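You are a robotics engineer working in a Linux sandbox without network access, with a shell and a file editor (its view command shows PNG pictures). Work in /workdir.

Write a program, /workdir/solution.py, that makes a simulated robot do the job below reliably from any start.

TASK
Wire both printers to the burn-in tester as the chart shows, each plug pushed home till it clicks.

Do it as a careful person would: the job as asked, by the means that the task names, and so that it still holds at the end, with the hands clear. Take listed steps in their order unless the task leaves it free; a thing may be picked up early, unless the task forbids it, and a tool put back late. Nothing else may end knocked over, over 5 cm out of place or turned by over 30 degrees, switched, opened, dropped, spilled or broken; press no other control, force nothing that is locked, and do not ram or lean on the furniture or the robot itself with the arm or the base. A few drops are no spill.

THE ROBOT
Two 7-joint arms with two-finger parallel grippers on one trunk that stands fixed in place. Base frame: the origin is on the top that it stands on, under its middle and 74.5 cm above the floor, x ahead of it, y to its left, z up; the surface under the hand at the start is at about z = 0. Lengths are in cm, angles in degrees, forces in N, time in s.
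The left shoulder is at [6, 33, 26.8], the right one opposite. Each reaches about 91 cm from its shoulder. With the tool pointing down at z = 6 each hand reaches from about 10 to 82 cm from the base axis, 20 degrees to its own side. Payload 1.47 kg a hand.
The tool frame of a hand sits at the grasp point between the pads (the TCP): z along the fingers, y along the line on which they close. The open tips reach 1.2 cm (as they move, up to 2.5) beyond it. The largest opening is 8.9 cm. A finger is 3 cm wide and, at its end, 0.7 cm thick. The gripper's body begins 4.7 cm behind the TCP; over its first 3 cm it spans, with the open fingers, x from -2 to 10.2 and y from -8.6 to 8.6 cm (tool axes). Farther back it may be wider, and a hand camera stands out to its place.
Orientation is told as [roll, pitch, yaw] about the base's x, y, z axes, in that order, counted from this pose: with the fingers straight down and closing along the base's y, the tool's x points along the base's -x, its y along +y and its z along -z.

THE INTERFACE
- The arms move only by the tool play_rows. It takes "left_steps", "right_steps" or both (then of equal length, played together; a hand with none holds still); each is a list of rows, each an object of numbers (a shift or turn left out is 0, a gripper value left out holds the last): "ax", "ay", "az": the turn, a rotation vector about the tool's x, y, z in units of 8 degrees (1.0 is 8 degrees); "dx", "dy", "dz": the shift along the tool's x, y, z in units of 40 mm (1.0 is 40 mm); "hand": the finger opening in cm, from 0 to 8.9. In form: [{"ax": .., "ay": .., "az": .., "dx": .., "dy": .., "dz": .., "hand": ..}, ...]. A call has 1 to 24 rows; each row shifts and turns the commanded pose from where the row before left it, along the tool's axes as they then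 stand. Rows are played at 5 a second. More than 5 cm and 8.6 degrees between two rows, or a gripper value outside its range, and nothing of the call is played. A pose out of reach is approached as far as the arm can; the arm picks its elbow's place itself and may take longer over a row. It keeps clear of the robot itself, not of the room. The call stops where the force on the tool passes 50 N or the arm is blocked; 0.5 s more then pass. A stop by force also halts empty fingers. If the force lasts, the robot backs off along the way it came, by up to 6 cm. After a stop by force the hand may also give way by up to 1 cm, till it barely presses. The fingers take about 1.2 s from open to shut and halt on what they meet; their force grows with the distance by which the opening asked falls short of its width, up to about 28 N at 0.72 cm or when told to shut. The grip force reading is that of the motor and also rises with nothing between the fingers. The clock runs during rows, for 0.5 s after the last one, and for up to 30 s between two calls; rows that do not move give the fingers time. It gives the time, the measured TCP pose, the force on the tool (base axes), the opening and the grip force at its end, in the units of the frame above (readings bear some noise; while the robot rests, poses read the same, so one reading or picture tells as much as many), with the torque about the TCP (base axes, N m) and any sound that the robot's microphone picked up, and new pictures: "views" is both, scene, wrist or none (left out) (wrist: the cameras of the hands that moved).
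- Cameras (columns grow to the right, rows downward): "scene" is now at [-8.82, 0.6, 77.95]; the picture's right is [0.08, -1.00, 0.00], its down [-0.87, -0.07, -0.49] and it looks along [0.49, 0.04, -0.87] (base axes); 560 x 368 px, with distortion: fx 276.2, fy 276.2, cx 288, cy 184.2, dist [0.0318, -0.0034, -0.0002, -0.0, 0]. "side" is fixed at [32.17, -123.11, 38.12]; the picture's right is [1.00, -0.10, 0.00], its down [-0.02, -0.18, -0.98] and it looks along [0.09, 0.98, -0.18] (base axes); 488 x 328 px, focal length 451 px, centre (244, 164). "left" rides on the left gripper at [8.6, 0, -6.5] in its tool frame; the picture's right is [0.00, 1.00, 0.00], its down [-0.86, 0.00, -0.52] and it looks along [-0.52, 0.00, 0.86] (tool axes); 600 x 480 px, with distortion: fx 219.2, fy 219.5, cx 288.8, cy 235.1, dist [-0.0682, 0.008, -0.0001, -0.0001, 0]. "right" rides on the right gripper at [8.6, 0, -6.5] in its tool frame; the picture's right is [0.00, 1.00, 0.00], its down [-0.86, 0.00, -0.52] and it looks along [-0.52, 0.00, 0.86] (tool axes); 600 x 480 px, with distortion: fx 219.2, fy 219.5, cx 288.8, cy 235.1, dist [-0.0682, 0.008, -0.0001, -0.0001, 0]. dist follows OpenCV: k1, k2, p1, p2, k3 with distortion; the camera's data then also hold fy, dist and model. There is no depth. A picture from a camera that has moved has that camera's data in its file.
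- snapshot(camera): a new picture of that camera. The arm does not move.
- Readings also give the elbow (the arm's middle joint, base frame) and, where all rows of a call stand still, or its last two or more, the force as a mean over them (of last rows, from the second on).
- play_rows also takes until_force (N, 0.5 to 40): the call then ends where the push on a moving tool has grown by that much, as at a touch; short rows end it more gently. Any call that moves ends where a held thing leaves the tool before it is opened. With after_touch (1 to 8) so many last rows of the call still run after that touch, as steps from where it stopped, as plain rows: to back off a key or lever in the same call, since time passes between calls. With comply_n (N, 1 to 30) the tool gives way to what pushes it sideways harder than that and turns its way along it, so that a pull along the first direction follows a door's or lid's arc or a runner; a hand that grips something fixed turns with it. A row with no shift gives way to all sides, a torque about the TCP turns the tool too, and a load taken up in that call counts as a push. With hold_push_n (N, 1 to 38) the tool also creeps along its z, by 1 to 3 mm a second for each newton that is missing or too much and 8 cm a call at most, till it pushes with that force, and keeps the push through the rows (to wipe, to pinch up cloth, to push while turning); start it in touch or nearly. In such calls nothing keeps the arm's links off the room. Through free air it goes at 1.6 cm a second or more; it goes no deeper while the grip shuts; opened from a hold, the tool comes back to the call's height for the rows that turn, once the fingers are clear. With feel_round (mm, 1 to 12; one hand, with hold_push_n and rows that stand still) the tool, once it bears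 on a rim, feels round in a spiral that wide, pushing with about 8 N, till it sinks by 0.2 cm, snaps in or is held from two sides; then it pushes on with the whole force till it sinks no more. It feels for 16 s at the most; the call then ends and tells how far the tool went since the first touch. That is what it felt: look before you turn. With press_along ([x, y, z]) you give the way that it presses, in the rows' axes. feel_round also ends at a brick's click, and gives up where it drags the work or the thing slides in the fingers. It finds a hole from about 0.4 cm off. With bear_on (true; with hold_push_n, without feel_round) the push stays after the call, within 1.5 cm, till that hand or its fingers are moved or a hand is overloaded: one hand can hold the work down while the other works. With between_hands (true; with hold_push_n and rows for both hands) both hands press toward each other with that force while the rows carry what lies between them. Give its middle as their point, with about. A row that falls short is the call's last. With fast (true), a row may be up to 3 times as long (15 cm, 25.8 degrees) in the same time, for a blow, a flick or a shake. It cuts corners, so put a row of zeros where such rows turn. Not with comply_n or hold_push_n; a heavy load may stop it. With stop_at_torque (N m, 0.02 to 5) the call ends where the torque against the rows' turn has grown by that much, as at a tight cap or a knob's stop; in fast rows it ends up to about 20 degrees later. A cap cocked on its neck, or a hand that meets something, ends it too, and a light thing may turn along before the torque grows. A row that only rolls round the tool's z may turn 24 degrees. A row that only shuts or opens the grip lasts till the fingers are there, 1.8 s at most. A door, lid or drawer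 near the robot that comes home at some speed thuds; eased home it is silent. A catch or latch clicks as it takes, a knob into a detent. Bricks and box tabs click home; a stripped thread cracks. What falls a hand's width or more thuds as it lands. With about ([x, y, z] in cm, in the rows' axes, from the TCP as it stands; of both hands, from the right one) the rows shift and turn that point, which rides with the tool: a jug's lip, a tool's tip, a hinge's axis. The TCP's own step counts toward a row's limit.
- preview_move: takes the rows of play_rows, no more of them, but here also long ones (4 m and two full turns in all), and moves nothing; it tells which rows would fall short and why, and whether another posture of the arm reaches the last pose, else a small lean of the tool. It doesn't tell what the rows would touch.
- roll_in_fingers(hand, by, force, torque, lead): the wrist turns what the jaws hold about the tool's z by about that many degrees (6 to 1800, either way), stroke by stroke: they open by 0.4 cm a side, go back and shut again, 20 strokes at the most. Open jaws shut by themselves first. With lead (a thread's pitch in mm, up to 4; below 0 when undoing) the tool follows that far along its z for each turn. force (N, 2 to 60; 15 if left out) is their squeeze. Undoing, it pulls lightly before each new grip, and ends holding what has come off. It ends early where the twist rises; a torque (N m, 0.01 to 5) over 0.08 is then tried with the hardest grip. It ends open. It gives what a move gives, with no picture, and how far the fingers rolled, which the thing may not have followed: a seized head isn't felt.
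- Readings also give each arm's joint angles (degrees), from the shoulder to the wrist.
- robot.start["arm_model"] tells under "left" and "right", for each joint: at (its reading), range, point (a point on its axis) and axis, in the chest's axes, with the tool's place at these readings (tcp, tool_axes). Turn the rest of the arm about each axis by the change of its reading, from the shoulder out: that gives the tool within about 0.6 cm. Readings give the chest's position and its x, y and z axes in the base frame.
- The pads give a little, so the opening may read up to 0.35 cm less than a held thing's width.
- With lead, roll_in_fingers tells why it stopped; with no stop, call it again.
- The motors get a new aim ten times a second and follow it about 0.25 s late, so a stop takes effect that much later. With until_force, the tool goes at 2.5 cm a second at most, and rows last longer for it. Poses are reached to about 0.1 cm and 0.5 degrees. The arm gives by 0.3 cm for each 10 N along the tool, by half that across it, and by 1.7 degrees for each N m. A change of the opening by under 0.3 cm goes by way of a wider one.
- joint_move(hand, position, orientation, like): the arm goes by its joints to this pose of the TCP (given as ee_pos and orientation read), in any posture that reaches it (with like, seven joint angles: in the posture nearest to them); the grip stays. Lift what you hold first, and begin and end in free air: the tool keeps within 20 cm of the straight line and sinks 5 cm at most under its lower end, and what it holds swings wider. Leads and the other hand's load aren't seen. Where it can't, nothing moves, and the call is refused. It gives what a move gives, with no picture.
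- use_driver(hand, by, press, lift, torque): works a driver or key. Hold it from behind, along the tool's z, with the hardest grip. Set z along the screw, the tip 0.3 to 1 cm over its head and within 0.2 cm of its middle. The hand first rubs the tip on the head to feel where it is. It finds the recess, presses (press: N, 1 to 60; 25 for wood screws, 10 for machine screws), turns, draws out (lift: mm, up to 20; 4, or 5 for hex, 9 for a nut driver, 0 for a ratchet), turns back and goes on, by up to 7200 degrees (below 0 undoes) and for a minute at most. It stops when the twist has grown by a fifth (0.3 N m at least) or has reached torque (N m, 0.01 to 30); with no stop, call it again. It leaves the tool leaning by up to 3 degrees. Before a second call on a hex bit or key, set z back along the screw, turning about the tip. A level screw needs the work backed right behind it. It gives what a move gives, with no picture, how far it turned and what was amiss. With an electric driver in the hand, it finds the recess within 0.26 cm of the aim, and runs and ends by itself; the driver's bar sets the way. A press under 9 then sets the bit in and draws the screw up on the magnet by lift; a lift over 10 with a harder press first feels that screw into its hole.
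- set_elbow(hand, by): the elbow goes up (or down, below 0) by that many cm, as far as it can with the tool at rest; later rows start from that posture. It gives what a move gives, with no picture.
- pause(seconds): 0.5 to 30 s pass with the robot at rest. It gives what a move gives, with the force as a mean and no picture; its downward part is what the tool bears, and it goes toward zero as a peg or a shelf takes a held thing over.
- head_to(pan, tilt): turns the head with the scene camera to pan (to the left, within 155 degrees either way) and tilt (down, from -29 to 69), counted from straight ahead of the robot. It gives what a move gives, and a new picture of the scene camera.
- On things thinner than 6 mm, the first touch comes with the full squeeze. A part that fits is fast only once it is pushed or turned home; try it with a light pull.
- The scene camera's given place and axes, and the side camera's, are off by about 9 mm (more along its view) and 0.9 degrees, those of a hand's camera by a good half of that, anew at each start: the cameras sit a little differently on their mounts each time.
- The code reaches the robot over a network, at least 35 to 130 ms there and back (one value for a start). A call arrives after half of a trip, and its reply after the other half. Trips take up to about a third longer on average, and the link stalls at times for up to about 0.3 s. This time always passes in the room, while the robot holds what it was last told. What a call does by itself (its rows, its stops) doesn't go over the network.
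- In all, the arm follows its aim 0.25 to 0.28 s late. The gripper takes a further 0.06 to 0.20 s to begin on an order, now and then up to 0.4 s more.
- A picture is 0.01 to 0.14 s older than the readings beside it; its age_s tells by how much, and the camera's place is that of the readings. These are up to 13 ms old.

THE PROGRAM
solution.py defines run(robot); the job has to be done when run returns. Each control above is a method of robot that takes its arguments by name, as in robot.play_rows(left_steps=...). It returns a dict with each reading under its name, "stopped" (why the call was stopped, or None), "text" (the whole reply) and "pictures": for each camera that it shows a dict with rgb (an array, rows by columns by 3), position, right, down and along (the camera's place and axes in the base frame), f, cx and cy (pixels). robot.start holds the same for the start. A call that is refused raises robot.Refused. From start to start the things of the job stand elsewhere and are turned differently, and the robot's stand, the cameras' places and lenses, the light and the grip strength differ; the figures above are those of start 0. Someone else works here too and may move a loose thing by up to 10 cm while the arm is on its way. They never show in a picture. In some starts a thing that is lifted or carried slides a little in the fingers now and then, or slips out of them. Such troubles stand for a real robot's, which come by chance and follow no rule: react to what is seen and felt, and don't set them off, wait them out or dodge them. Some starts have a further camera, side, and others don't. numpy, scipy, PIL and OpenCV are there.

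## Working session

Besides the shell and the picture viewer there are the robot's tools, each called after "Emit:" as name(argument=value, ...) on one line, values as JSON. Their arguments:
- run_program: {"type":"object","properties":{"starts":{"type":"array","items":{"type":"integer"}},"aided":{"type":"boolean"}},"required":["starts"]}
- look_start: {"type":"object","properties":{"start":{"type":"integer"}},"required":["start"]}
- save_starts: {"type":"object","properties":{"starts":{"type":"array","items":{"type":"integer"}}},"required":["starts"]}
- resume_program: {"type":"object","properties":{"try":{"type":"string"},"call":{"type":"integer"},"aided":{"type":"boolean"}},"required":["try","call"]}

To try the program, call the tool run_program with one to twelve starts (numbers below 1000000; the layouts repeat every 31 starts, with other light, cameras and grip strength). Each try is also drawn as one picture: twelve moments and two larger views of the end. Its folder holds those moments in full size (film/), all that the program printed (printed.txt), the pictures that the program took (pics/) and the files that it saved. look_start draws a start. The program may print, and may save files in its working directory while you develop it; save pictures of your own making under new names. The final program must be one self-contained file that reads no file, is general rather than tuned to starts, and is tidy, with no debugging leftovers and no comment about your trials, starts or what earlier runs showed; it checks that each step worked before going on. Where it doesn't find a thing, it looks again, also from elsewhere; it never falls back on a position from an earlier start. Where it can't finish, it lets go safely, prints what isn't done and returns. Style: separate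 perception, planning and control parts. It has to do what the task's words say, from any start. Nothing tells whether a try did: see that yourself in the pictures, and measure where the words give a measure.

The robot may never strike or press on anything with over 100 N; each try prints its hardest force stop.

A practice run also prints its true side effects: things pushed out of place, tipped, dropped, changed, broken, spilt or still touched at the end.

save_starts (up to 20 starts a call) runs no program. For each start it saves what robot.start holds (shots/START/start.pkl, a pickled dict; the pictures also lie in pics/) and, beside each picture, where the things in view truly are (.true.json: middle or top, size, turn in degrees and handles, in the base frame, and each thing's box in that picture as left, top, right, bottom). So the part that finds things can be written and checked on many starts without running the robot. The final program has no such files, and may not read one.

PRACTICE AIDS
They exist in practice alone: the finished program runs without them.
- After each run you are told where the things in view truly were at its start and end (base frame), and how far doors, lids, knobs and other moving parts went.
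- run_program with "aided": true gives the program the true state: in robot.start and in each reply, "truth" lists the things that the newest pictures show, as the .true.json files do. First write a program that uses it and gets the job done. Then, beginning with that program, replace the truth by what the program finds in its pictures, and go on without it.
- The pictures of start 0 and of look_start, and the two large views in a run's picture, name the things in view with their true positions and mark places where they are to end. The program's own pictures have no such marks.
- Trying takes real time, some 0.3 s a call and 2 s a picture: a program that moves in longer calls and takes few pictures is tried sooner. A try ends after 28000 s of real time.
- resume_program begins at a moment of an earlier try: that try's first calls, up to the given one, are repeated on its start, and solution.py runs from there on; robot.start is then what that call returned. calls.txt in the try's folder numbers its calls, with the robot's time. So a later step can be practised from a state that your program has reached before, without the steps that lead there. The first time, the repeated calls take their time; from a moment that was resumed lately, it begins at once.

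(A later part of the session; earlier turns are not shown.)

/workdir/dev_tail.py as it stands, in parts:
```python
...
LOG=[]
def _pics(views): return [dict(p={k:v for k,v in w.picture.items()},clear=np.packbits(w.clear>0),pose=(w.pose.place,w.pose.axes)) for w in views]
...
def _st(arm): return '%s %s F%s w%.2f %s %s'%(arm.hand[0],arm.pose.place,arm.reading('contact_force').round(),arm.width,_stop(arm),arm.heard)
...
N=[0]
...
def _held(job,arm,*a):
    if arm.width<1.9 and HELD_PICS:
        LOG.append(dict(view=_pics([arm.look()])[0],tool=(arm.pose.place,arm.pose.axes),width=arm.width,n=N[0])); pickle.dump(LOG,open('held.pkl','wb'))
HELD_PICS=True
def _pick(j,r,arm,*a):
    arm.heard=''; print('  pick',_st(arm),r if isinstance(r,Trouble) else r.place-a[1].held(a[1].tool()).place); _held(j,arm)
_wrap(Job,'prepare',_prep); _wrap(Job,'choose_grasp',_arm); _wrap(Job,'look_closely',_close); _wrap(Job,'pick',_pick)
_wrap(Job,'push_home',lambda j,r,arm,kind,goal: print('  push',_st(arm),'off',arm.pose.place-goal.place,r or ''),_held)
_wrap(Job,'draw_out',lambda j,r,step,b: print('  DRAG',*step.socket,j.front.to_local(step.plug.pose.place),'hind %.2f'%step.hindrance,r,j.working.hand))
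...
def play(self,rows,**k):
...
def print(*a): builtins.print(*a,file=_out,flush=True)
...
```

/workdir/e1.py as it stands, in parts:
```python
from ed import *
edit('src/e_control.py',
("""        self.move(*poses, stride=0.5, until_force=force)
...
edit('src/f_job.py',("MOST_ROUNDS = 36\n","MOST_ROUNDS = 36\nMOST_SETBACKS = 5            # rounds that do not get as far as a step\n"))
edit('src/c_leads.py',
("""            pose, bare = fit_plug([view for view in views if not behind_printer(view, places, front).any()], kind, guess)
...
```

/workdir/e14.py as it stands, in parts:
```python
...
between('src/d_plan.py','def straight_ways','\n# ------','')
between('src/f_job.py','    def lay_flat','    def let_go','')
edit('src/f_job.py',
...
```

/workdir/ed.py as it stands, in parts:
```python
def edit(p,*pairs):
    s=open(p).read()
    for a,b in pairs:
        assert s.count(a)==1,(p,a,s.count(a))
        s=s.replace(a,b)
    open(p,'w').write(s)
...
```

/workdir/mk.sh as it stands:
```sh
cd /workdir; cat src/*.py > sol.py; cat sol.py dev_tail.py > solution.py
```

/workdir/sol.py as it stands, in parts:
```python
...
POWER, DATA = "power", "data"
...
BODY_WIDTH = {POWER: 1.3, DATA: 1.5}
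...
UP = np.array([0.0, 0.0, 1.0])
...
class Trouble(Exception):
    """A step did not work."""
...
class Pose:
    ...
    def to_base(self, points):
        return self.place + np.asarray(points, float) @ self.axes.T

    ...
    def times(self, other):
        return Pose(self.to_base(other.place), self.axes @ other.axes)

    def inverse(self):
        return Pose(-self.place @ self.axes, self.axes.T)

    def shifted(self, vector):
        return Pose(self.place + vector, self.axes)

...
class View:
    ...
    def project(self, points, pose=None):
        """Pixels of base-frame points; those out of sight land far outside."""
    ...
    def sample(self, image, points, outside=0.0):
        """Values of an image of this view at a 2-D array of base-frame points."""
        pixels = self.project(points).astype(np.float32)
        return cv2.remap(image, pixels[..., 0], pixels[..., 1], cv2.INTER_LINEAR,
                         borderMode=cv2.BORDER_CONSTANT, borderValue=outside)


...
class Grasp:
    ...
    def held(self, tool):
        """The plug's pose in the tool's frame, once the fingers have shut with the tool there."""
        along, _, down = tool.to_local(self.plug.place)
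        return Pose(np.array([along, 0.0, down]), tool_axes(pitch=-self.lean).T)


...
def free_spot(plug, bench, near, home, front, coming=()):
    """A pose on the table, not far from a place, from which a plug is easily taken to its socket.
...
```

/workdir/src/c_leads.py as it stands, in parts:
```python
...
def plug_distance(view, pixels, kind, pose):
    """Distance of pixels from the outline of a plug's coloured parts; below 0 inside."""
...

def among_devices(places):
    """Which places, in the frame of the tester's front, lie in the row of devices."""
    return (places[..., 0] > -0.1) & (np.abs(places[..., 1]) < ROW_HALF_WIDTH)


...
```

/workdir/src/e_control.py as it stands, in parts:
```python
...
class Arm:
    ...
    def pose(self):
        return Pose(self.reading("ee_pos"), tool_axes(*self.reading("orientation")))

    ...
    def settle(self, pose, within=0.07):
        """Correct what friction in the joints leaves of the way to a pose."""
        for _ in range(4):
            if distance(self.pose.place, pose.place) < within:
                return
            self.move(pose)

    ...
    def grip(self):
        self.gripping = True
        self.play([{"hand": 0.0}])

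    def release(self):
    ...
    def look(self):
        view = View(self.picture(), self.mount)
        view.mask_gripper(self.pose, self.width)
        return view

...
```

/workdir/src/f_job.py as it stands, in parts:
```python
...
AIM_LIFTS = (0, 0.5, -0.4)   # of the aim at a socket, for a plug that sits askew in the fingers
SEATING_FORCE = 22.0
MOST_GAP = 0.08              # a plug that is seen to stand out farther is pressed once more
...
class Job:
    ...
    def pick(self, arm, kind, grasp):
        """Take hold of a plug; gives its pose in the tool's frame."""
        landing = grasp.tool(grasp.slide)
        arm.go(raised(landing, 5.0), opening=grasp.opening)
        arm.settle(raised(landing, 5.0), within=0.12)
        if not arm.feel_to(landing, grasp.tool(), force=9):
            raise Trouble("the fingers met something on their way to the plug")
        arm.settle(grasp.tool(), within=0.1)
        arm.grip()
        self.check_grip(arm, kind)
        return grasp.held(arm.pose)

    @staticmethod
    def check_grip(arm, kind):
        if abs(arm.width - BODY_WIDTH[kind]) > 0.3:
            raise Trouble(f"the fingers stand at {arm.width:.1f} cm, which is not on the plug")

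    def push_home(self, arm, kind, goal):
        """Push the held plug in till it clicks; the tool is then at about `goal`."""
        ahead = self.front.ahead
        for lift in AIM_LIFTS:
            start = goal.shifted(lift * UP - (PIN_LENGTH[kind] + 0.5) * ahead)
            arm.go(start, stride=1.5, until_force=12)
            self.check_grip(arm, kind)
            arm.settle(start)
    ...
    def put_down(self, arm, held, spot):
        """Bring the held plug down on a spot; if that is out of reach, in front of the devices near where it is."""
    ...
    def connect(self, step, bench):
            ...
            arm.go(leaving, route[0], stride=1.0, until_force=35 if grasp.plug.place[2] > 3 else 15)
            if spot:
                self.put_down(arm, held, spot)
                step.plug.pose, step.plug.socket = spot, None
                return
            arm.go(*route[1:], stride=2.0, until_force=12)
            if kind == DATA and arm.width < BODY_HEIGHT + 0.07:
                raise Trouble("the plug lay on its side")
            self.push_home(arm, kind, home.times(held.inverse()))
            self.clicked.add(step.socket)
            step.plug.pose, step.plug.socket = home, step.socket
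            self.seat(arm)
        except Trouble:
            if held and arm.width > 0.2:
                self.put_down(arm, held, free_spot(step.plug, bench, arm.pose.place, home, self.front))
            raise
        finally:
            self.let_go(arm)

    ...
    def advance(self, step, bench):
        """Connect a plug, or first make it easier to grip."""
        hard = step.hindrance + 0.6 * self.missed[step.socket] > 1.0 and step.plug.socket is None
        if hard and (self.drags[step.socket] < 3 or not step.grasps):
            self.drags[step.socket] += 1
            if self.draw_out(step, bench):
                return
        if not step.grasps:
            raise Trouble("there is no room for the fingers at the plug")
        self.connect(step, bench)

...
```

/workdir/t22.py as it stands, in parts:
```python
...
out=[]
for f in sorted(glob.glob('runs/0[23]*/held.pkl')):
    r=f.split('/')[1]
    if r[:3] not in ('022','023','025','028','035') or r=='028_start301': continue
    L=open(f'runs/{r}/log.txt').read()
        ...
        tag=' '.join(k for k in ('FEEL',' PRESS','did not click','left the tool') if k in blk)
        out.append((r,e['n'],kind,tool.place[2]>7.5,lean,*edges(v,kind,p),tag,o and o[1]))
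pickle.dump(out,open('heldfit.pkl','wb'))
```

```bash
cd /workdir; cat > e15.py <<'E'
from ed import *
edit('src/c_leads.py',
("def among_devices(places):",'''def shifts_in_hand(view, kind, pose):
    """How far ahead of where a pose has them the rear and the front of a plug between the fingers are seen."""
    x, y = np.meshgrid(np.arange(-5, 7, 0.05), np.linspace(-0.4, 0.4, 9) * BODY_WIDTH[kind], indexing="ij")
    points = pose.to_base(np.stack([x, y, np.zeros_like(x)], axis=-1))

    def ends(coloured):
        body = ndimage.binary_opening(coloured.reshape(x.shape).mean(axis=1) > 0.8, iterations=15)
        return x[body, 0][[0, -1]] if body.any() else np.full(2, np.inf)

    seen = view.sample(view.colour[POWER] + view.colour[DATA], points) > 0.25
    return ends(seen) - ends(plug_distance(view, view.project(points.reshape(-1, 3)), kind, pose) < 0)


def among_devices(places):'''))
edit('src/e_control.py',
("""        self.play([{"hand": 0.0}])
""","""        if not self.play([{"hand": 0.0}]):
            raise Trouble("the fingers were held up as they shut")
"""))
edit('src/f_job.py',
("SEATING_FORCE =","MOST_HINDRANCE = 0.7         # a plug that is harder to grip is first drawn out by its cable\nSEATING_FORCE ="),
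("self.missed[step.socket] > 1.0 and","self.missed[step.socket] > MOST_HINDRANCE and"),
("+ 0.6 * self.missed","+ 0.4 * self.missed"),
("""        self.check_grip(arm, kind)
        return grasp.held(arm.pose)

    @staticmethod
    def check_grip(arm, kind):
""","""        held = grasp.held(arm.pose)
        self.check_hold(arm, kind, held)
        return held

    @staticmethod
    def check_hold(arm, kind, held):
        \"\"\"Make sure, by the opening and by eye, that a plug sits between the fingers as it should.\"\"\"
"""),
("""which is not on the plug")

    def push_home(self, arm, kind, goal):
        \"\"\"Push the held plug in till it clicks; the tool is then at about `goal`.\"\"\"
        ahead = self.front.ahead
""","""which is not on the plug")
        shifts = shifts_in_hand(arm.look(), kind, arm.pose.times(held))
        if shifts.min() > 0.8 or shifts.max() < -0.5:
            raise Trouble("the plug has shifted between the fingers")

    def push_home(self, arm, kind, held, home):
        \"\"\"Push the held plug in till it clicks.\"\"\"
        ahead, goal = self.front.ahead, home.times(held.inverse())
"""),
("            self.check_grip(arm, kind)\n            arm.settle(start)","            self.check_hold(arm, kind, held)\n            arm.settle(start)"),
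("self.push_home(arm, kind, home.times(held.inverse()))","self.push_home(arm, kind, held, home)"),
("""                self.put_down(arm, held, free_spot(step.plug, bench, arm.pose.place, home, self.front))
""","""                askew = np.abs(shifts_in_hand(arm.look(), kind, arm.pose.times(held))).max() > 1.1
                spot = free_spot(step.plug, bench, arm.pose.place, home, self.front)
                self.put_down(arm, held, spot.shifted(askew * ASKEW_ROOM * UP))
"""),
("SEATING_FORCE =","ASKEW_ROOM = 3.0             # left under a plug that has turned in the fingers, lest its cable be kinked\nSEATING_FORCE ="))
edit('dev_tail.py',
("lambda j,r,arm,kind,goal: print('  push',_st(arm),'off',arm.pose.place-goal.place,r or ''),_held)","lambda j,r,arm,kind,held,home: print('  push',_st(arm),'off',arm.pose.times(held).place-home.place,r or ''))"),
("; _held(j,arm)\n","\n"),
("def _pick(","""_sh=shifts_in_hand
def shifts_in_hand(view,kind,pose):
    r=_sh(view,kind,pose); print('  hand',r)
    LOG.append(dict(view=_pics([view])[0],plug=(pose.place,pose.axes),kind=kind,width=JOB.working.width,n=N[0])); pickle.dump(LOG,open('held.pkl','wb'))
    return r
def _pick("""))
E
python e15.py; sh mk.sh; awk 'length>120' src/*.py
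sed -e 's/\*edges(v,kind,p)/*shifts_in_hand(v,kind,p)/' -e "s/('022','023','025','028','035')/('015','016','017','018','019','020','021','022','023','025','028','035')/; s/runs\/0\[23\]/runs\/0[123]/" -e "s/lean=int(re.search(r'lean (-?\\\\d+)',blk)\[1\])/lean=int((re.search(r'lean (-?\\\\d+)',blk) or [0,10])[1])/" t22.py > t26.py; python t26.py; cat > t23.py <<'E'
import pickle,numpy as np
np.set_printoptions(precision=2,suppress=True,linewidth=200)
o=pickle.load(open('heldfit.pkl','rb'))
for kind in ('power','data'):
    A=np.array([x[5:7] for x in o if x[2]==kind]); print(kind,len(A),*np.nanpercentile(np.clip(A,-9,9),[2,10,50,90,98],axis=0).T)
for x in o:
    s=np.array(x[5:7])
    if s.min()>0.55 or s.max()<-0.3 or np.abs(s).max()>1.0: print(x[0][:3],x[0][9:],*x[1:5],s,x[7])
E
python t23.py; python - <<'E'
import pickle
s=pickle.load(open('/workdir/shots/0/start.pkl','rb'))
print([j['range'] for j in s['arm_model']['right']['joints']] if 'joints' in s['arm_model']['right'] else s['arm_model']['right'])
E
```

```text
power 479 [-0.05  0.05  0.15  0.3   0.37] [-0.4  -0.2   0.    0.11  0.25]
data 486 [-0.05  0.05  0.15  0.3   0.4 ] [-0.45 -0.15  0.05  0.2   0.31]
017 177 8 power False 10 [-0.15 -1.15] FEEL  PRESS
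017 177 8 power True 10 [-0.2 -1.2] FEEL  PRESS
025 268 9 data False 10 [0.65 0.7 ] 
035 316 5 data False 10 [inf inf] FEEL  PRESS did not click left the tool
035 316 5 data True 10 [inf inf] FEEL  PRESS did not click left the tool
035 317 3 data False 10 [1.95 1.5 ] FEEL  PRESS did not click
035 317 3 data True 10 [2.25 2.7 ] FEEL  PRESS did not click
{'at': [82.63, -23.67, -49.65, 119.7, -18.32, 76.82, -140.22], 'range': [[-175.0, 175.0], [-116.0, 118.0], [-175.0, 175.0], [-3.0, 181.0], [-175.0, 175.0], [-95.0, 178.0], [-175.0, 175.0]], 'point': [[6.0, -33.0, 0.0], [6.0, -33.0, 0.0], [4.49, -44.67, 26.84], [8.86, -42.09, 28.2], [37.33, -21.55, 27.56], [37.33, -21.55, 27.56], [43.17, -16.68, 17.86]], 'axis': [[0.0, 0.0, 1.0], [-0.9917, 0.1282, 0.0], [-0.0515, -0.3982, 0.9159], [-0.5526, 0.7753, 0.306], [0.7481, 0.6232, -0.228], [-0.6401, 0.7683, -0.0001], [0.0001, -0.0001, -1.0]], 'slides': [False, False, False, False, False, False, False], 'tcp': [43.17, -16.68, 2.88], 'tool_axes': [[-1.0, -0.0004, -0.0001], [-0.0004, 1.0, -0.0001], [0.0001, -0.0001, -1.0]]}
```

```bash
cd /workdir; python - <<'E'
import json,glob
from PIL import Image
for s in (0,):
    th={}
    for f in glob.glob(f'shots/{s}/pics/*.true.json'):
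        for t in json.load(open(f))['things']: th[t['name']]={k:v for k,v in t.items() if k in('centre','top','size')}
    for k,v in th.items(): print(k,v)
a=Image.open('start0/pics/000_side.png');b=Image.open('start0/pics/000_scene.png')
c=Image.new('RGB',(a.width+b.width,368));c.paste(a,(0,0));c.paste(b,(a.width,0));c.save('v/a.png')
E
grep -n -A14 "^def read_chart" src/b_station.py; grep -n "CHART" src/b_station.py | head
```

```text
red power lead {'centre': [23.8, -6.7, 0.3]}
red power plug {'centre': [35.3, -8.4, 0.7], 'size': [1.3, 1.3, 4.8]}
yellow data lead {'centre': [26.9, -22.2, 0.3]}
yellow data plug {'centre': [35.5, -30.2, 0.7], 'size': [1.5, 1.3, 5.1]}
white receipt printer {'centre': [52.3, -18.5, 6.2], 'size': [12.5, 17.0, 11.6]}
black receipt printer {'centre': [52.3, 24.5, 6.2], 'size': [12.5, 17.0, 11.6]}
249:def read_chart(view, front):
250-    """{printer's colour: channel}.  A row is a printer's box, a red line and a channel's box."""
251-    step = 0.1
252-    points = upright_grid(front.shifted(23 * front.ahead), 40, 13, 55, step)
253-    rgb = view.sample(view.rgb, points)
254-    grey = rgb.mean(axis=2)
255-    red, green, blue = np.moveaxis(rgb, 2, 0)
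256-    redness = (red - green - 0.5 * (green - blue)) / (red + green + 20)
257-    redness -= ndimage.median_filter(redness, size=(25, 1))
258-    redness = cv2.blur(redness, (7, 3))
259-    is_red = redness > np.maximum(0.35 * ndimage.maximum_filter(redness, (15, 121)), 0.025)
260-    lines = cv2.morphologyEx(is_red.astype(np.uint8), cv2.MORPH_OPEN, np.ones((1, 20), np.uint8))
261-    wiring = {}
262-    for x, y, length, thickness, _ in cv2.connectedComponentsWithStats(lines)[2][1:]:
263-        if length * step < 8 or thickness > length / 5:
```

View /workdir/v/a.png

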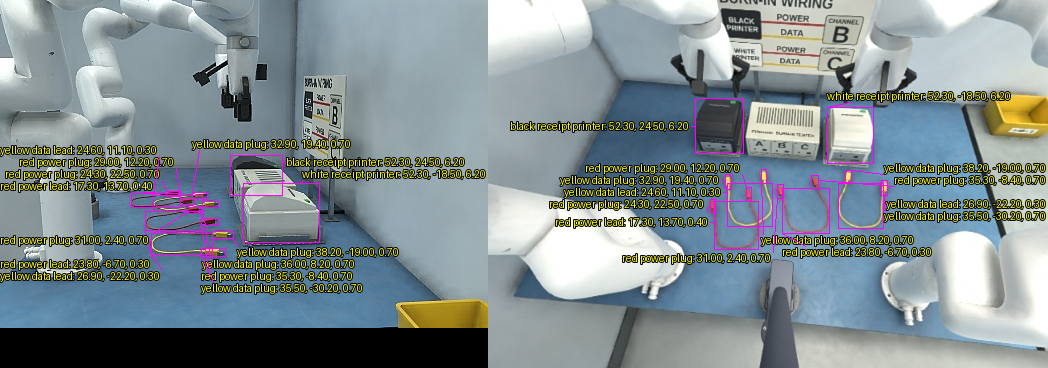

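```bash
cd /workdir && ls && wc -l src/*.py && cat mk.sh && ls runs | tail -20
```

```text
base.py
cache
dbg.py
dev_tail.py
e1.py
e10.py
e11.py
e12.py
e13.py
e14.py
e15.py
e2.py
e3.py
e4.py
e5.py
e6.py
e7.py
e8.py
e9.py
ed.py
exp1.py
exp2.py
heldfit.pkl
last.sh
log.sh
log.txt
m1.py
m2.py
m3.py
m4.py
mk.sh
mont.py
pics
res.py
runs
shots
sol.py
solution.py
src
src_w4
src_w5
start0
t1.py
t10.py
t11.py
t12.py
t13.py
t14.py
t15.py
t16.py
t17.py
t18.py
t19.py
t2.py
t20.py
t21.py
t22.py
t23.py
t24.py
t25.py
t26.py
t3.py
t4.py
t5.py
t6.py
t7.py
t8.py
t9.py
v
  116 src/a_head.py
  288 src/b_station.py
  359 src/c_leads.py
  464 src/d_plan.py
  127 src/e_control.py
  434 src/f_job.py
 1788 total
cd /workdir; cat src/*.py > sol.py; cat sol.py dev_tail.py > solution.py
028_start301
028_start304
029_start301
030_start301
031_start301
032_start301
033_start301
034_start301
035_start312
035_start313
035_start314
035_start315
035_start316
035_start317
035_start324
035_start325
035_start328
035_start330
035_start332
035_start335
```

```bash
cd /workdir && cat src/a_head.py src/e_control.py
```

```text
"""Wire two receipt printers to a burn-in tester as the chart behind it shows.

Perception finds the sockets, reads the chart and models the leads from the
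hand cameras.  Planning picks the next plug so that no loose plug gets buried
under a hanging lead.  Control picks each plug up and pushes it home.
Lengths are in cm, angles in degrees, forces in N, all in the base frame.
"""
import itertools
from collections import Counter
from dataclasses import dataclass, replace
from functools import lru_cache

import cv2
import numpy as np
from scipy import ndimage, sparse
from scipy.optimize import least_squares
from scipy.sparse.csgraph import dijkstra
from scipy.spatial.distance import cdist
from scipy.spatial.transform import Rotation

# ----------------------------------------------------------------------------
# The things of the job and the robot
# ----------------------------------------------------------------------------

POWER, DATA = "power", "data"
KINDS = (POWER, DATA)

BODY_LENGTH = 2.8                            # moulded body of a plug
BODY_HEIGHT = 1.3
BODY_WIDTH = {POWER: 1.3, DATA: 1.5}
PIN_LENGTH = {POWER: 1.0, DATA: 1.25}        # metal part ahead of the body
BOOT_LENGTH = 1.0                            # strain relief behind the body
CABLE_LENGTH = 33.5
CABLE_RADIUS = 0.2

SOCKET_HEIGHT = 4.2
SOCKET_SIZE = {POWER: (0.66, 0.66), DATA: (1.3, 0.9)}
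CHANNEL_GAP, PRINTER_GAP = 3.2, 4.8          # from a power socket to its data socket
DEVICE_HEIGHT = 12.0
ROW_HALF_WIDTH = 28.0                        # of the tester with a printer on each side
PLATE_RIM = 1.5                              # of the plates that the printers are screwed to

FINGER_REACH = 2.52                          # tips beyond the TCP, nearly shut
FINGER_WIDTH = 3.0
PAD_THICKNESS = 0.7
WRIST_LENGTH = 24.7                          # from the wrist to the TCP
SHOULDERS = {"left": np.array([6.0, 33.0]), "right": np.array([6.0, -33.0])}
INWARD = {"left": -1, "right": 1}            # the sign of y toward the other arm
CAMERA_PLACE = (8.6, 0.0, -6.5)              # in the tool's frame
LINK_ROWS = 330                              # from this picture row on, the links may show

UP = np.array([0.0, 0.0, 1.0])
TOOL_DOWN = np.diag([-1.0, 1.0, -1.0])


class Trouble(Exception):
    """A step did not work."""


def turn(roll=0.0, pitch=0.0, yaw=0.0):
    """Rotation about the base's x, y and z axes, in that order."""
    return Rotation.from_euler("xyz", [roll, pitch, yaw], degrees=True).as_matrix()


def tool_axes(roll=0.0, pitch=0.0, yaw=0.0):
    """The tool's axes (as columns) at an orientation as the robot tells it."""
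    return turn(roll, pitch, yaw) @ TOOL_DOWN


def heading(vector):
    return float(np.degrees(np.arctan2(vector[1], vector[0])))


def unit(vector):
    return vector / max(np.linalg.norm(vector), 1e-9)


def distance(a, b):
    return float(np.linalg.norm(np.subtract(a, b)))


@dataclass
class Pose:
    """A place and three axes (the columns of `axes`)."""
    place: np.ndarray
    axes: np.ndarray

    def to_base(self, points):
        return self.place + np.asarray(points, float) @ self.axes.T

    def to_local(self, points):
        return (np.asarray(points, float) - self.place) @ self.axes

    def times(self, other):
        return Pose(self.to_base(other.place), self.axes @ other.axes)

    def inverse(self):
        return Pose(-self.place @ self.axes, self.axes.T)

    def shifted(self, vector):
        return Pose(self.place + vector, self.axes)

    def nudged(self, change):
        """Shifted and turned (rotation vector, radians) along its own axes."""
        return self.times(Pose(np.asarray(change[:3], float),
                               Rotation.from_rotvec(change[3:]).as_matrix()))

    @property
    def ahead(self):
        return self.axes[:, 0]

    @property
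    def left(self):
        return self.axes[:, 1]


# ----------------------------------------------------------------------------
# Control: the arms
# ----------------------------------------------------------------------------

STILL = {"dx": 0.0}


def rows_through(start, poses, stride, swing=7.0):
    """Rows that lead the tool in straight lines from `start` through some poses."""
    rows = []
    for goal in poses:
        rotation = Rotation.from_matrix(start.axes.T @ goal.axes).as_rotvec(degrees=True)
        count = int(max(distance(goal.place, start.place) / stride, np.linalg.norm(rotation) / swing)) + 1
        each_turn = Rotation.from_rotvec(rotation / count, degrees=True).as_matrix()
        axes = start.axes
        for _ in range(count):
            shift = (goal.place - start.place) @ axes / count
            values = np.r_[shift / 4, rotation / count / 8]
            rows.append(dict(zip(("dx", "dy", "dz", "ax", "ay", "az"), map(float, values))))
            axes = axes @ each_turn
        start = goal
    return rows


class Arm:
    """One arm with its gripper and camera.  `readings` is shared by both arms."""

    def __init__(self, robot, hand, readings):
        self.robot, self.hand, self.readings = robot, hand, readings
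        self.mount = None        # of the camera, once it is calibrated
        self.heard = ""
        self.gripping = False

    def reading(self, name):
        return np.array(self.readings[f"{self.hand}_{name}"], float)

    @property
    def pose(self):
        return Pose(self.reading("ee_pos"), tool_axes(*self.reading("orientation")))

    @property
    def width(self):
        return float(self.reading("gripper_width"))

    @property
    def twisted(self):
        """Whether the elbow has swung far out, or the wrist has gone round the other way."""
        joints = self.reading("joint angles")
        return abs(joints[2]) > 35 or joints[6] > 0

    def note(self, reply):
        self.readings.clear()
        self.readings.update(reply)
        self.heard += str(reply.get("heard") or "")

    def play(self, rows, **options):
        """Play rows; tells whether they all ran."""
        for first in range(0, len(rows), 24):
            self.note(self.robot.play_rows(**{f"{self.hand}_steps": rows[first:first + 24]}, **options))
            if self.readings["stopped"]:
                return False
        return True

    def move(self, *poses, stride=4.0, opening=None, **options):
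        rows = rows_through(self.pose, poses, stride) + [STILL, STILL]
        if opening is not None:
            rows[0] = {**rows[0], "hand": float(opening)}
        return self.play(rows, **options)

    def go(self, *poses, within=1.5, **options):
        """Move through free air, and make sure of having got there."""
        for way in (poses, poses[-1:]):
            if not self.move(*way, **options):
                raise Trouble(f"the {self.hand} arm was held up ({self.readings['stopped']})")
            if distance(self.pose.place, poses[-1].place) < within:
                return
        raise Trouble(f"the {self.hand} arm fell short")

    def feel_to(self, *poses, force):
        """Go slowly till something is touched; tells whether the tool got to the last pose."""
        return self.move(*poses, stride=0.5, until_force=force) or distance(self.pose.place, poses[-1].place) < 0.3

    def settle(self, pose, within=0.07):
        """Correct what friction in the joints leaves of the way to a pose."""
        for _ in range(4):
            if distance(self.pose.place, pose.place) < within:
                return
            self.move(pose)

    def press(self, direction, force, rows, **options):
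        """Bear on what the tool touches, along a direction of the base frame."""
        self.play([STILL] * rows, hold_push_n=force, press_along=(direction @ self.pose.axes).tolist(), **options)

    def grip(self):
        self.gripping = True
        if not self.play([{"hand": 0.0}]):
            raise Trouble("the fingers were held up as they shut")

    def release(self):
        if self.gripping:
            self.play([{"hand": max(self.width + 0.8, 2.0)}])
        self.gripping = False

    def reaches(self, *poses):
        rows = rows_through(self.pose, poses, stride=400.0, swing=400.0)
        return "every row is in reach" in self.robot.preview_move(**{f"{self.hand}_steps": rows})["text"]

    def picture(self):
        return self.robot.snapshot(camera=self.hand)["pictures"][self.hand]

    def look(self):
        view = View(self.picture(), self.mount)
        view.mask_gripper(self.pose, self.width)
        return view

    def untwist(self, pose):
        """Go by the joints to a pose high above everything, and end with the elbow up."""
        _, bearing, slack = wrist_of(self.hand, pose)
        orientation = Rotation.from_matrix(pose.axes @ TOOL_DOWN).as_euler("xyz", degrees=True)
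        try:
            self.note(self.robot.joint_move(hand=self.hand, position=pose.place.tolist(),
                                            orientation=orientation.tolist(),
                                            like=[bearing, 0, 0, 110, 0, 80, slack - 180]))
        except self.robot.Refused:
            self.go(pose)
```

```bash
cd /workdir && cat src/f_job.py
```

```text
# ----------------------------------------------------------------------------
# Control: the job
# ----------------------------------------------------------------------------

# Tool poses as (x, y, z, roll, pitch, yaw), in the base frame.
READY = {"left": (44, 24, 28, 0, 0, 30), "right": (36, -12, 28, 0, 0, -10)}
FIRST_LOOKS = [(27, -4, 20, 0, -30, 0), (24, 4, 16, 0, -25, 0), (24, -12, 16, 0, -25, 0), (22, -4, 22, 0, -30, 0)]

# Tool poses in the frame of the tester's front, for the right arm; the left arm mirrors them.
REST = (-6, 0, 25, 0, 0, 0)
SOCKET_VIEWS = [(-10, 0, 17, 0, -25, 0), (-9, 0, 10, 25, -20, 0), (-8, -14, 10, 0, -15, -15),
                (-9, -7, 10, 0, -15, -35), (-9, 0, 10, -25, -20, 0), (-9, 9, 10, 0, -15, -50),
                (-8, 19, 9, 0, -28, 0), (-9, 10, 10, 0, -15, 30), (-10, 0, 10, 0, 15, 0), (-7, 4, 12, 0, -45, 0)]
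CHART_VIEWS = [(-4, 0, 26, 0, -70, 0), (-6, -8, 22, 0, -75, 10), (-8, 6, 28, 0, -65, -8)]
SURVEY_VIEWS = [(-4, 23, 19, 18, 17, 0), (-13, 7, 21, 0, 12, 0), (-9, 0, 18, 0, -15, 0),
                (-13, -7, 21, 0, 12, 0), (-4, -23, 19, -18, 17, 0)]
WIDER_VIEWS = [(-13, 18, 21, 20, 12, 0), (-3, 0, 19, 0, 25, 0), (-13, -23, 21, -20, 12, 0)]
FLANK_VIEWS = [(3, -40, 20, 0, 15, 0), (-8, -38, 19, 0, 0, 0)]
VIEW_SHIFTS = [(0, 3, 0), (2, -3, 2), (-2, 0, -1)]

TRAVEL_HEIGHT = 17.0         # of the TCP: the fingers pass over the devices
FREE_HEIGHT = 23.0           # a plugged-in lead does not reach so high
AIM_LIFTS = (0, 0.5, -0.4)   # of the aim at a socket, for a plug that sits askew in the fingers
MOST_HINDRANCE = 0.7         # a plug that is harder to grip is first drawn out by its cable
ASKEW_ROOM = 3.0             # left under a plug that has turned in the fingers, lest its cable be kinked
SEATING_FORCE = 22.0
MOST_GAP = 0.08              # a plug that is seen to stand out farther is pressed once more
MOST_ROUNDS = 36
MOST_SETBACKS = 5            # rounds that do not get as far as a step


def pose_of(values):
    return Pose(np.array(values[:3], float), tool_axes(*values[3:]))


class Job:
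    """Works one plug at a time: survey the bench, choose a plug, connect it."""

    def __init__(self, robot):
        self.robot = robot
        readings = dict(robot.start)
        self.left, self.right = Arm(robot, "left", readings), Arm(robot, "right", readings)
        self.working = self.left                 # the other arm is parked
        self.wall = mat_left_edge(View(robot.start["pictures"]["scene"]))
        self.front = self.wiring = None
        self.homes = {}                          # {socket: the pose of a plug that is home in it}
        self.clicked = set()                     # the sockets in which a plug has clicked
        self.seated = set()                      # those in which it was last seen to be home
        self.pressed = set()                     # those whose plug has been pressed once more
        self.set_aside = set()                   # those whose plug has been put out of the way once
        self.known = {}                          # the leads as they were last seen for sure
        self.failures = Counter()                # for each socket, the rounds that went wrong,
        self.missed = Counter()                  # the grasps in a row that did not get its plug,
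        self.drags = Counter()                   # how often its plug was drawn out by the cable,
        self.tries = Counter()                   # and how often each hand has set about it
        self.view_shifts = itertools.cycle(VIEW_SHIFTS)

    # -- moving about -----------------------------------------------------------

    def travel(self, arm, goal, **options):
        """Go to a pose over the top of the devices."""
        arm.go(*[at_height(pose, max(pose.place[2], TRAVEL_HEIGHT)) for pose in (arm.pose, goal)], goal, **options)

    def relax(self, arm):
        """Bring a twisted arm back to its plain posture."""
        if arm.twisted:
            rest = viewpoints(arm.hand, self.front.times(pose_of(REST)))[0]
            arm.move(at_height(arm.pose, rest.place[2]), rest)
            if arm.twisted:
                arm.untwist(rest)

    def park(self, arm):
        middle = self.front.place[1]
        place = np.array([50, middle + 45] if arm is self.left else [42, min(middle - 46, -52)])
        yaw = heading(place - SHOULDERS[arm.hand]) - 40 * INWARD[arm.hand]
        self.relax(arm)
        self.travel(arm, pose_of((*place, 20, 0, 0, yaw)), opening=3.0)

    def take_over(self, arm):
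        if arm is not self.working:
            self.park(self.working)
            self.working = arm

    def visit(self, arm, stations, shift=(0, 0, 0)):
        """Take an arm's camera as near as it gets to each station; yields at each stop."""
        self.take_over(arm)
        self.relax(arm)
        side = INWARD[arm.hand]
        for values in stations:
            wanted = self.front.times(pose_of(np.multiply(values, [1, side, 1, side, 1, side])).shifted(shift))
            poses = [pose for pose in viewpoints(arm.hand, wanted) if clear_of_wall(arm.hand, pose, self.wall)
                     and clear_of_devices(pose.shifted(2.5 * self.front.ahead), 3.0, self.front)]
            pose = next((pose for pose in poses[:8] if arm.reaches(pose)), None)
            if pose is not None:
                self.travel(arm, pose, opening=3.0, within=12.0)
                yield

    # -- getting to know the station ----------------------------------------------

    def prepare(self):
        """Find the sockets, calibrate both hand cameras on them, and read labels and chart."""
        for arm in (self.left, self.right):
            arm.untwist(pose_of(READY[arm.hand]))
        rough = Calibration(self.find_sockets(), {})
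        self.front = front_frame(rough.pairs)
        pictures = {"right": []}
        for shift in [(0, 0, 0)] + VIEW_SHIFTS:
            pictures["right"] += [self.right.picture() for _ in self.visit(self.right, SOCKET_VIEWS, shift)]
            found = calibrate(pictures, rough)
            if found:
                names = read_names([View(picture, found.mounts["right"]) for picture in pictures["right"]], found.pairs)
                if set(names) == {"black", "white", "A", "B", "C"}:
                    break
        else:
            raise Trouble("the sockets and their labels are not seen well enough")
        self.adopt(found, names)
        self.wiring = self.read_wiring()
        pictures["left"] = [self.left.picture() for _ in self.visit(self.left, SOCKET_VIEWS)]
        self.adopt(calibrate(pictures, found) or found, names)

    def find_sockets(self):
        for look in FIRST_LOOKS:
            self.right.go(pose_of(look))
            pairs = find_socket_pairs(View(self.right.picture()))
            if [is_channel(pair) for pair in pairs] == [False, True, True, True, False]:
                return pairs
        raise Trouble("the sockets of the tester and the printers are not found")

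    def adopt(self, calibration, names):
        for arm in (self.left, self.right):
            arm.mount = calibration.mounts.get(arm.hand)
        self.front = front_frame(calibration.pairs)
        self.homes = {(name, kind): Pose(place - BODY_LENGTH / 2 * self.front.ahead, self.front.axes)
                      for name, pair in zip(names, calibration.pairs) for kind, place in zip(KINDS, pair)}

    def read_wiring(self):
        for _ in self.visit(self.right, CHART_VIEWS):
            wiring = read_chart(self.right.look(), self.front)
            if wiring:
                return wiring
        self.park(self.right)
        reply = self.robot.head_to(pan=heading(self.front.to_base([23, 0, 0])), tilt=45)
        wiring = read_chart(View(reply["pictures"]["scene"]), self.front)
        if not wiring:
            raise Trouble("the chart cannot be read")
        return wiring

    # -- looking at the leads -------------------------------------------------------

    def views_from(self, arm, stations, shift=(0, 0, 0)):
        from_inside = INWARD[arm.hand] * self.front.to_local(arm.pose.place)[1] > 0
        stations = sorted(stations, key=lambda values: values[1], reverse=bool(from_inside))
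        return [arm.look() for _ in self.visit(arm, stations, shift)] if arm.mount is not None else []

    def survey(self):
        """Model the bench; where something is not found, look again from more places."""
        homes = {socket: self.homes[socket] for socket in self.clicked}
        bench = model_bench(self.views_from(self.right, SURVEY_VIEWS), self.front, homes, self.known)
        if not bench.complete:
            shift = next(self.view_shifts)
            views = (self.views_from(self.right, SURVEY_VIEWS + WIDER_VIEWS + FLANK_VIEWS, shift)
                     + self.views_from(self.left, FLANK_VIEWS, shift))
            bench = max(model_bench(views, self.front, homes, self.known), bench,
                        key=lambda model: len(model.plugs) + sum(model.sure.values()))
        self.known.update({kind: bench.leads[kind] for kind in KINDS if bench.sure[kind]})
        self.seated = {plug.socket for plug in bench.plugs}
        return bench

    # -- one plug -------------------------------------------------------------------

    def may_stand(self, arm, poses):
        return all(clear_of_wall(arm.hand, pose, self.wall) and in_range(arm.hand, pose) for pose in poses)

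    def first_possible(self, options):
        """Of some (cost, arm, tool poses, way), the arm and the way of the cheapest that can be done."""
        options = [option for option in options if option[1].mount is not None and self.may_stand(*option[1:3])]
        for _, arm, poses, way in sorted(options, key=lambda option: option[0] + 0.3 * (option[1] is self.left))[:12]:
            self.take_over(arm)
            if arm.reaches(*poses):
                return arm, way
        return None, None

    def choose_grasp(self, step, bench):
        """The arm and the grasp that suit this move best, and None; or, where the plug is to be set
        aside or no arm can take it straight to its socket, an arm, a grasp and a spot to put it on."""
        home, options = self.homes[step.socket], []
        spot = step.aside or free_spot(step.plug, bench, step.plug.pose.place, home, self.front)
        ways = [] if step.aside else [(0.0, LEANS[0], None), (1.0, LEANS[1], None)]
        ways += [(10.0, LEANS[0], spot), (10.0, FETCH_LEAN, spot)]
        for arm, best, (cost, lean, goal) in itertools.product((self.left, self.right), step.grasps, ways):
            grasp = replace(best, lean=lean)
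            held = grasp.held(grasp.tool())
            start = grasp.tool(grasp.leave).times(held)
            route = (setting_down(start, goal) if goal else
                     carry_route(start, home, step.plug.kind, self.front) + [home.shifted(home.ahead)])
            tools = [raised(grasp.tool(), 9), grasp.tool(grasp.slide), grasp.tool()] + held_along(route, held)
            cost += 3 * grasp.cost + strain(arm.hand, grasp.tool(), tools[-1]) + self.tries[arm.hand, step.socket]
            if grasp.fits(self.front):
                options.append((cost, arm, tools, (grasp, goal)))
        arm, way = self.first_possible(options)
        if arm is None:
            raise Trouble("neither arm reaches the plug")
        self.tries[arm.hand, step.socket] += 1
        return arm, *way

    def look_closely(self, arm, step, chosen, bench):
        """Measure the plug anew from just above it, and plan the grasp on that."""
        self.travel(arm, raised(chosen.tool(), 9), opening=3.5)
        views = [arm.look()]
        arm.go(raised(chosen.tool(), 5.2))
        views.append(arm.look())
        pose, bare = fit_plug(views, step.plug.kind, chosen.plug, FLAT)
        if max(bare, default=1.0) > 0.25 or distance(pose.place, step.plug.pose.place) > 1.0:
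            raise Trouble("the plug is no longer where it was")
        near = bench.cables[np.linalg.norm(bench.cables - pose.place, axis=1) < 10]
        others = [other for other in bench.plugs if other is not step.plug]
        grasps = plan_grasps(Plug(step.plug.kind, pose), others, near[still_coloured(views, near)],
                             self.front, chosen.lean)
        if not grasps:
            raise Trouble("there is no room for the fingers at the plug")
        return min(grasps, key=lambda grasp: grasp.cost + 0.04 * abs(grasp.twist - chosen.twist))

    def pick(self, arm, kind, grasp):
        """Take hold of a plug; gives its pose in the tool's frame."""
        landing = grasp.tool(grasp.slide)
        arm.go(raised(landing, 5.0), opening=grasp.opening)
        arm.settle(raised(landing, 5.0), within=0.12)
        if not arm.feel_to(landing, grasp.tool(), force=9):
            raise Trouble("the fingers met something on their way to the plug")
        arm.settle(grasp.tool(), within=0.1)
        arm.grip()
        held = grasp.held(arm.pose)
        self.check_hold(arm, kind, held)
        return held

    @staticmethod
    def check_hold(arm, kind, held):
        """Make sure, by the opening and by eye, that a plug sits between the fingers as it should."""
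        if abs(arm.width - BODY_WIDTH[kind]) > 0.3:
            raise Trouble(f"the fingers stand at {arm.width:.1f} cm, which is not on the plug")
        shifts = shifts_in_hand(arm.look(), kind, arm.pose.times(held))
        if shifts.min() > 0.8 or shifts.max() < -0.5:
            raise Trouble("the plug has shifted between the fingers")

    def push_home(self, arm, kind, held, home):
        """Push the held plug in till it clicks."""
        ahead, goal = self.front.ahead, home.times(held.inverse())
        for lift in AIM_LIFTS:
            start = goal.shifted(lift * UP - (PIN_LENGTH[kind] + 0.5) * ahead)
            arm.go(start, stride=1.5, until_force=12)
            self.check_hold(arm, kind, held)
            arm.settle(start)
            arm.heard = ""
            arm.move(goal.shifted(lift * UP + 0.9 * ahead), stride=0.15, until_force=16)
            if "snap" not in arm.heard and (goal.place - arm.pose.place) @ ahead < 0.7:
                arm.press(ahead, 27, rows=10)
            if "snap" not in arm.heard:
                arm.press(ahead, 27, rows=3, feel_round=5)
            if "snap" in arm.heard:
                return
            arm.go(arm.pose.shifted((start.place - arm.pose.place) @ ahead * ahead), stride=0.4, until_force=35)
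        raise Trouble("the plug did not click home")

    def seat(self, arm):
        """Press the held plug in firmly and release it; then take back the aim, which the push has led ahead."""
        arm.press(self.front.ahead, SEATING_FORCE, rows=5)
        arm.release()
        arm.move(arm.pose.shifted(-1.8 * self.front.ahead))

    def put_down(self, arm, held, spot):
        """Bring the held plug down on a spot; if that is out of reach, in front of the devices near where it is."""
        now = arm.pose.times(held)
        near = at_height(now.shifted(-max(self.front.to_local(now.place)[0] + 7, 0) * self.front.ahead), spot.place[2])
        for goal in (spot, near):
            lifted, over, lying = held_along(setting_down(now, goal), held)
            if arm.reaches(lifted, over, lying):
                arm.move(lifted, over, stride=2.0, until_force=12)
                arm.move(at_height(arm.pose, lying.place[2]), stride=0.5, until_force=6)
                return

    def let_go(self, arm):
        """Open the fingers and rise higher than a lead reaches; shed one that hangs on them."""
        arm.release()
        low = raised(arm.pose, 5)
        arm.move(low, stride=1.5, until_force=15)
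        for back in (6, 12, 16):
            if arm.move(at_height(arm.pose, FREE_HEIGHT), until_force=6):
                return
            arm.move(at_height(low, 9), low.shifted(-back * self.front.ahead), opening=6.0, until_force=8)

    def connect(self, step, bench):
        """Pick a plug up and push it home in its socket, or put it on a better spot."""
        self.missed[step.socket] += 1
        arm, grasp, spot = self.choose_grasp(step, bench)
        grasp = self.look_closely(arm, step, grasp, bench)
        kind, home, held = step.plug.kind, self.homes[step.socket], None
        try:
            held = self.pick(arm, kind, grasp)
            self.missed[step.socket] = 0
            self.clicked.discard(step.plug.socket)
            leaving = grasp.tool(grasp.leave)
            route = held_along(carry_route(leaving.times(held), home, kind, self.front), held)
            arm.go(leaving, route[0], stride=1.0, until_force=35 if grasp.plug.place[2] > 3 else 15)
            if spot:
                self.put_down(arm, held, spot)
                step.plug.pose, step.plug.socket = spot, None
                return
            arm.go(*route[1:], stride=2.0, until_force=12)
            if kind == DATA and arm.width < BODY_HEIGHT + 0.07:
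                raise Trouble("the plug lay on its side")
            self.push_home(arm, kind, held, home)
            self.clicked.add(step.socket)
            step.plug.pose, step.plug.socket = home, step.socket
            self.seat(arm)
        except Trouble:
            if held and arm.width > 0.2:
                askew = np.abs(shifts_in_hand(arm.look(), kind, arm.pose.times(held))).max() > 1.1
                spot = free_spot(step.plug, bench, arm.pose.place, home, self.front)
                self.put_down(arm, held, spot.shifted(askew * ASKEW_ROOM * UP))
            raise
        finally:
            self.let_go(arm)

    def press_again(self, plug, bench):
        """Take hold of a plug that its cable has drawn back a little, and press it in."""
        self.pressed.add(plug.socket)
        grasps = [grasp for grasp in plan_grasps(plug, bench.plugs, bench.cables, self.front)
                  if grasp.twist == 0 and grasp.cost < 1.0]
        arm, grasp = self.first_possible([(strain(arm.hand, grasp.tool(), grasp.tool()), arm,
                                           [raised(grasp.tool(grasp.slide), 5), grasp.tool()], grasp)
                                          for grasp in grasps for arm in (self.left, self.right)])
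        if arm:
            self.travel(arm, raised(grasp.tool(grasp.slide), 5))
            try:
                self.pick(arm, plug.kind, grasp)
                self.seat(arm)
            finally:
                self.let_go(arm)

    def draw_out(self, step, bench):
        """Draw a plug that is hard to grip into the open by its cable; tells whether it was tried."""
        options = [(drag.cost + 0.3 * strain(arm.hand, drag.tool, drag.goal) + 0.5 * self.tries[arm.hand, step.socket],
                    arm, [drag.tool.shifted(6 * UP), drag.tool, drag.goal], drag)
                   for drag in plan_drags(step.plug, bench, self.front) for arm in (self.left, self.right)]
        arm, drag = self.first_possible(options)
        if arm is None:
            return False
        self.missed[step.socket] = 0
        self.tries[arm.hand, step.socket] += 1
        over = drag.tool.shifted(6 * UP)
        self.travel(arm, over, opening=CABLE_OPENING)
        try:
            arm.settle(over, within=0.12)
            if not arm.feel_to(drag.tool, force=8):
                raise Trouble("the fingers met something on their way to the cable")
            arm.settle(drag.tool, within=0.2)
            arm.grip()
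            arm.move(drag.tool.shifted(0.5 * UP), drag.goal, stride=0.5, until_force=10)
        finally:
            self.let_go(arm)
        return True

    # -- the whole --------------------------------------------------------------------

    def advance(self, step, bench):
        """Connect a plug, or first make it easier to grip."""
        hard = step.hindrance + 0.4 * self.missed[step.socket] > MOST_HINDRANCE and step.plug.socket is None
        if hard and (self.drags[step.socket] < 3 or not step.grasps):
            self.drags[step.socket] += 1
            if self.draw_out(step, bench):
                return
        if not step.grasps:
            raise Trouble("there is no room for the fingers at the plug")
        self.connect(step, bench)

    def work_round(self):
        """Survey the bench and take the next step; tells whether the survey shows nothing left to do."""
        bench = self.survey()
        targets = assign_sockets(bench, self.wiring, self.homes)
        if sum(plug.socket == target for plug, target in targets.items()) == 8:
            shy = [plug for plug in targets if plug.gap > MOST_GAP and plug.socket not in self.pressed]
            if shy:
                self.press_again(shy[0], bench)
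            return not shy
        steps = plan_steps(bench, targets, self.homes, self.front, self.failures)
        if not steps:
            raise Trouble("the plugs that are left are not found")
        asides = plan_asides(steps, bench, targets, self.homes, self.front)
        step = next((step for step in asides if step.socket not in self.set_aside), steps[0])
        if step.aside:
            self.set_aside.add(step.socket)
        try:
            self.advance(step, bench)
        except (Trouble, self.robot.Refused) as trouble:
            self.failures[step.socket] += 1
            print(f"{' '.join(step.socket)}: {trouble}; looking again")
        return False

    def wire(self):
        """Connect plugs till a survey shows each lead in the sockets that the chart names."""
        setbacks = 0
        for _ in range(MOST_ROUNDS):
            try:
                if self.work_round():
                    return
            except (Trouble, self.robot.Refused) as trouble:
                setbacks += 1
                if setbacks > MOST_SETBACKS:
                    raise
                print(f"{trouble}; looking again")
        raise Trouble("too many attempts failed")

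    def clear_away(self):
        """Take the working hand out of the way, if the station is known."""
        try:
            if self.front:
                self.park(self.working)
        except (Trouble, self.robot.Refused) as trouble:
            print(f"The hand stays above the bench: {trouble}")

    def missing(self):
        names = [name for route in self.wiring.items() for name in route] if self.wiring else []
        return [f"{name} {kind}" for name in names for kind in KINDS if (name, kind) not in self.seated]


def run(robot):
    job = Job(robot)
    try:
        job.prepare()
        job.wire()
        print("Both printers are wired as the chart shows:", job.wiring)
    except (Trouble, robot.Refused) as trouble:
        print(f"Not finished: {trouble}. Sockets without a plug: {', '.join(job.missing()) or 'not known'}.")
    job.clear_away()
```

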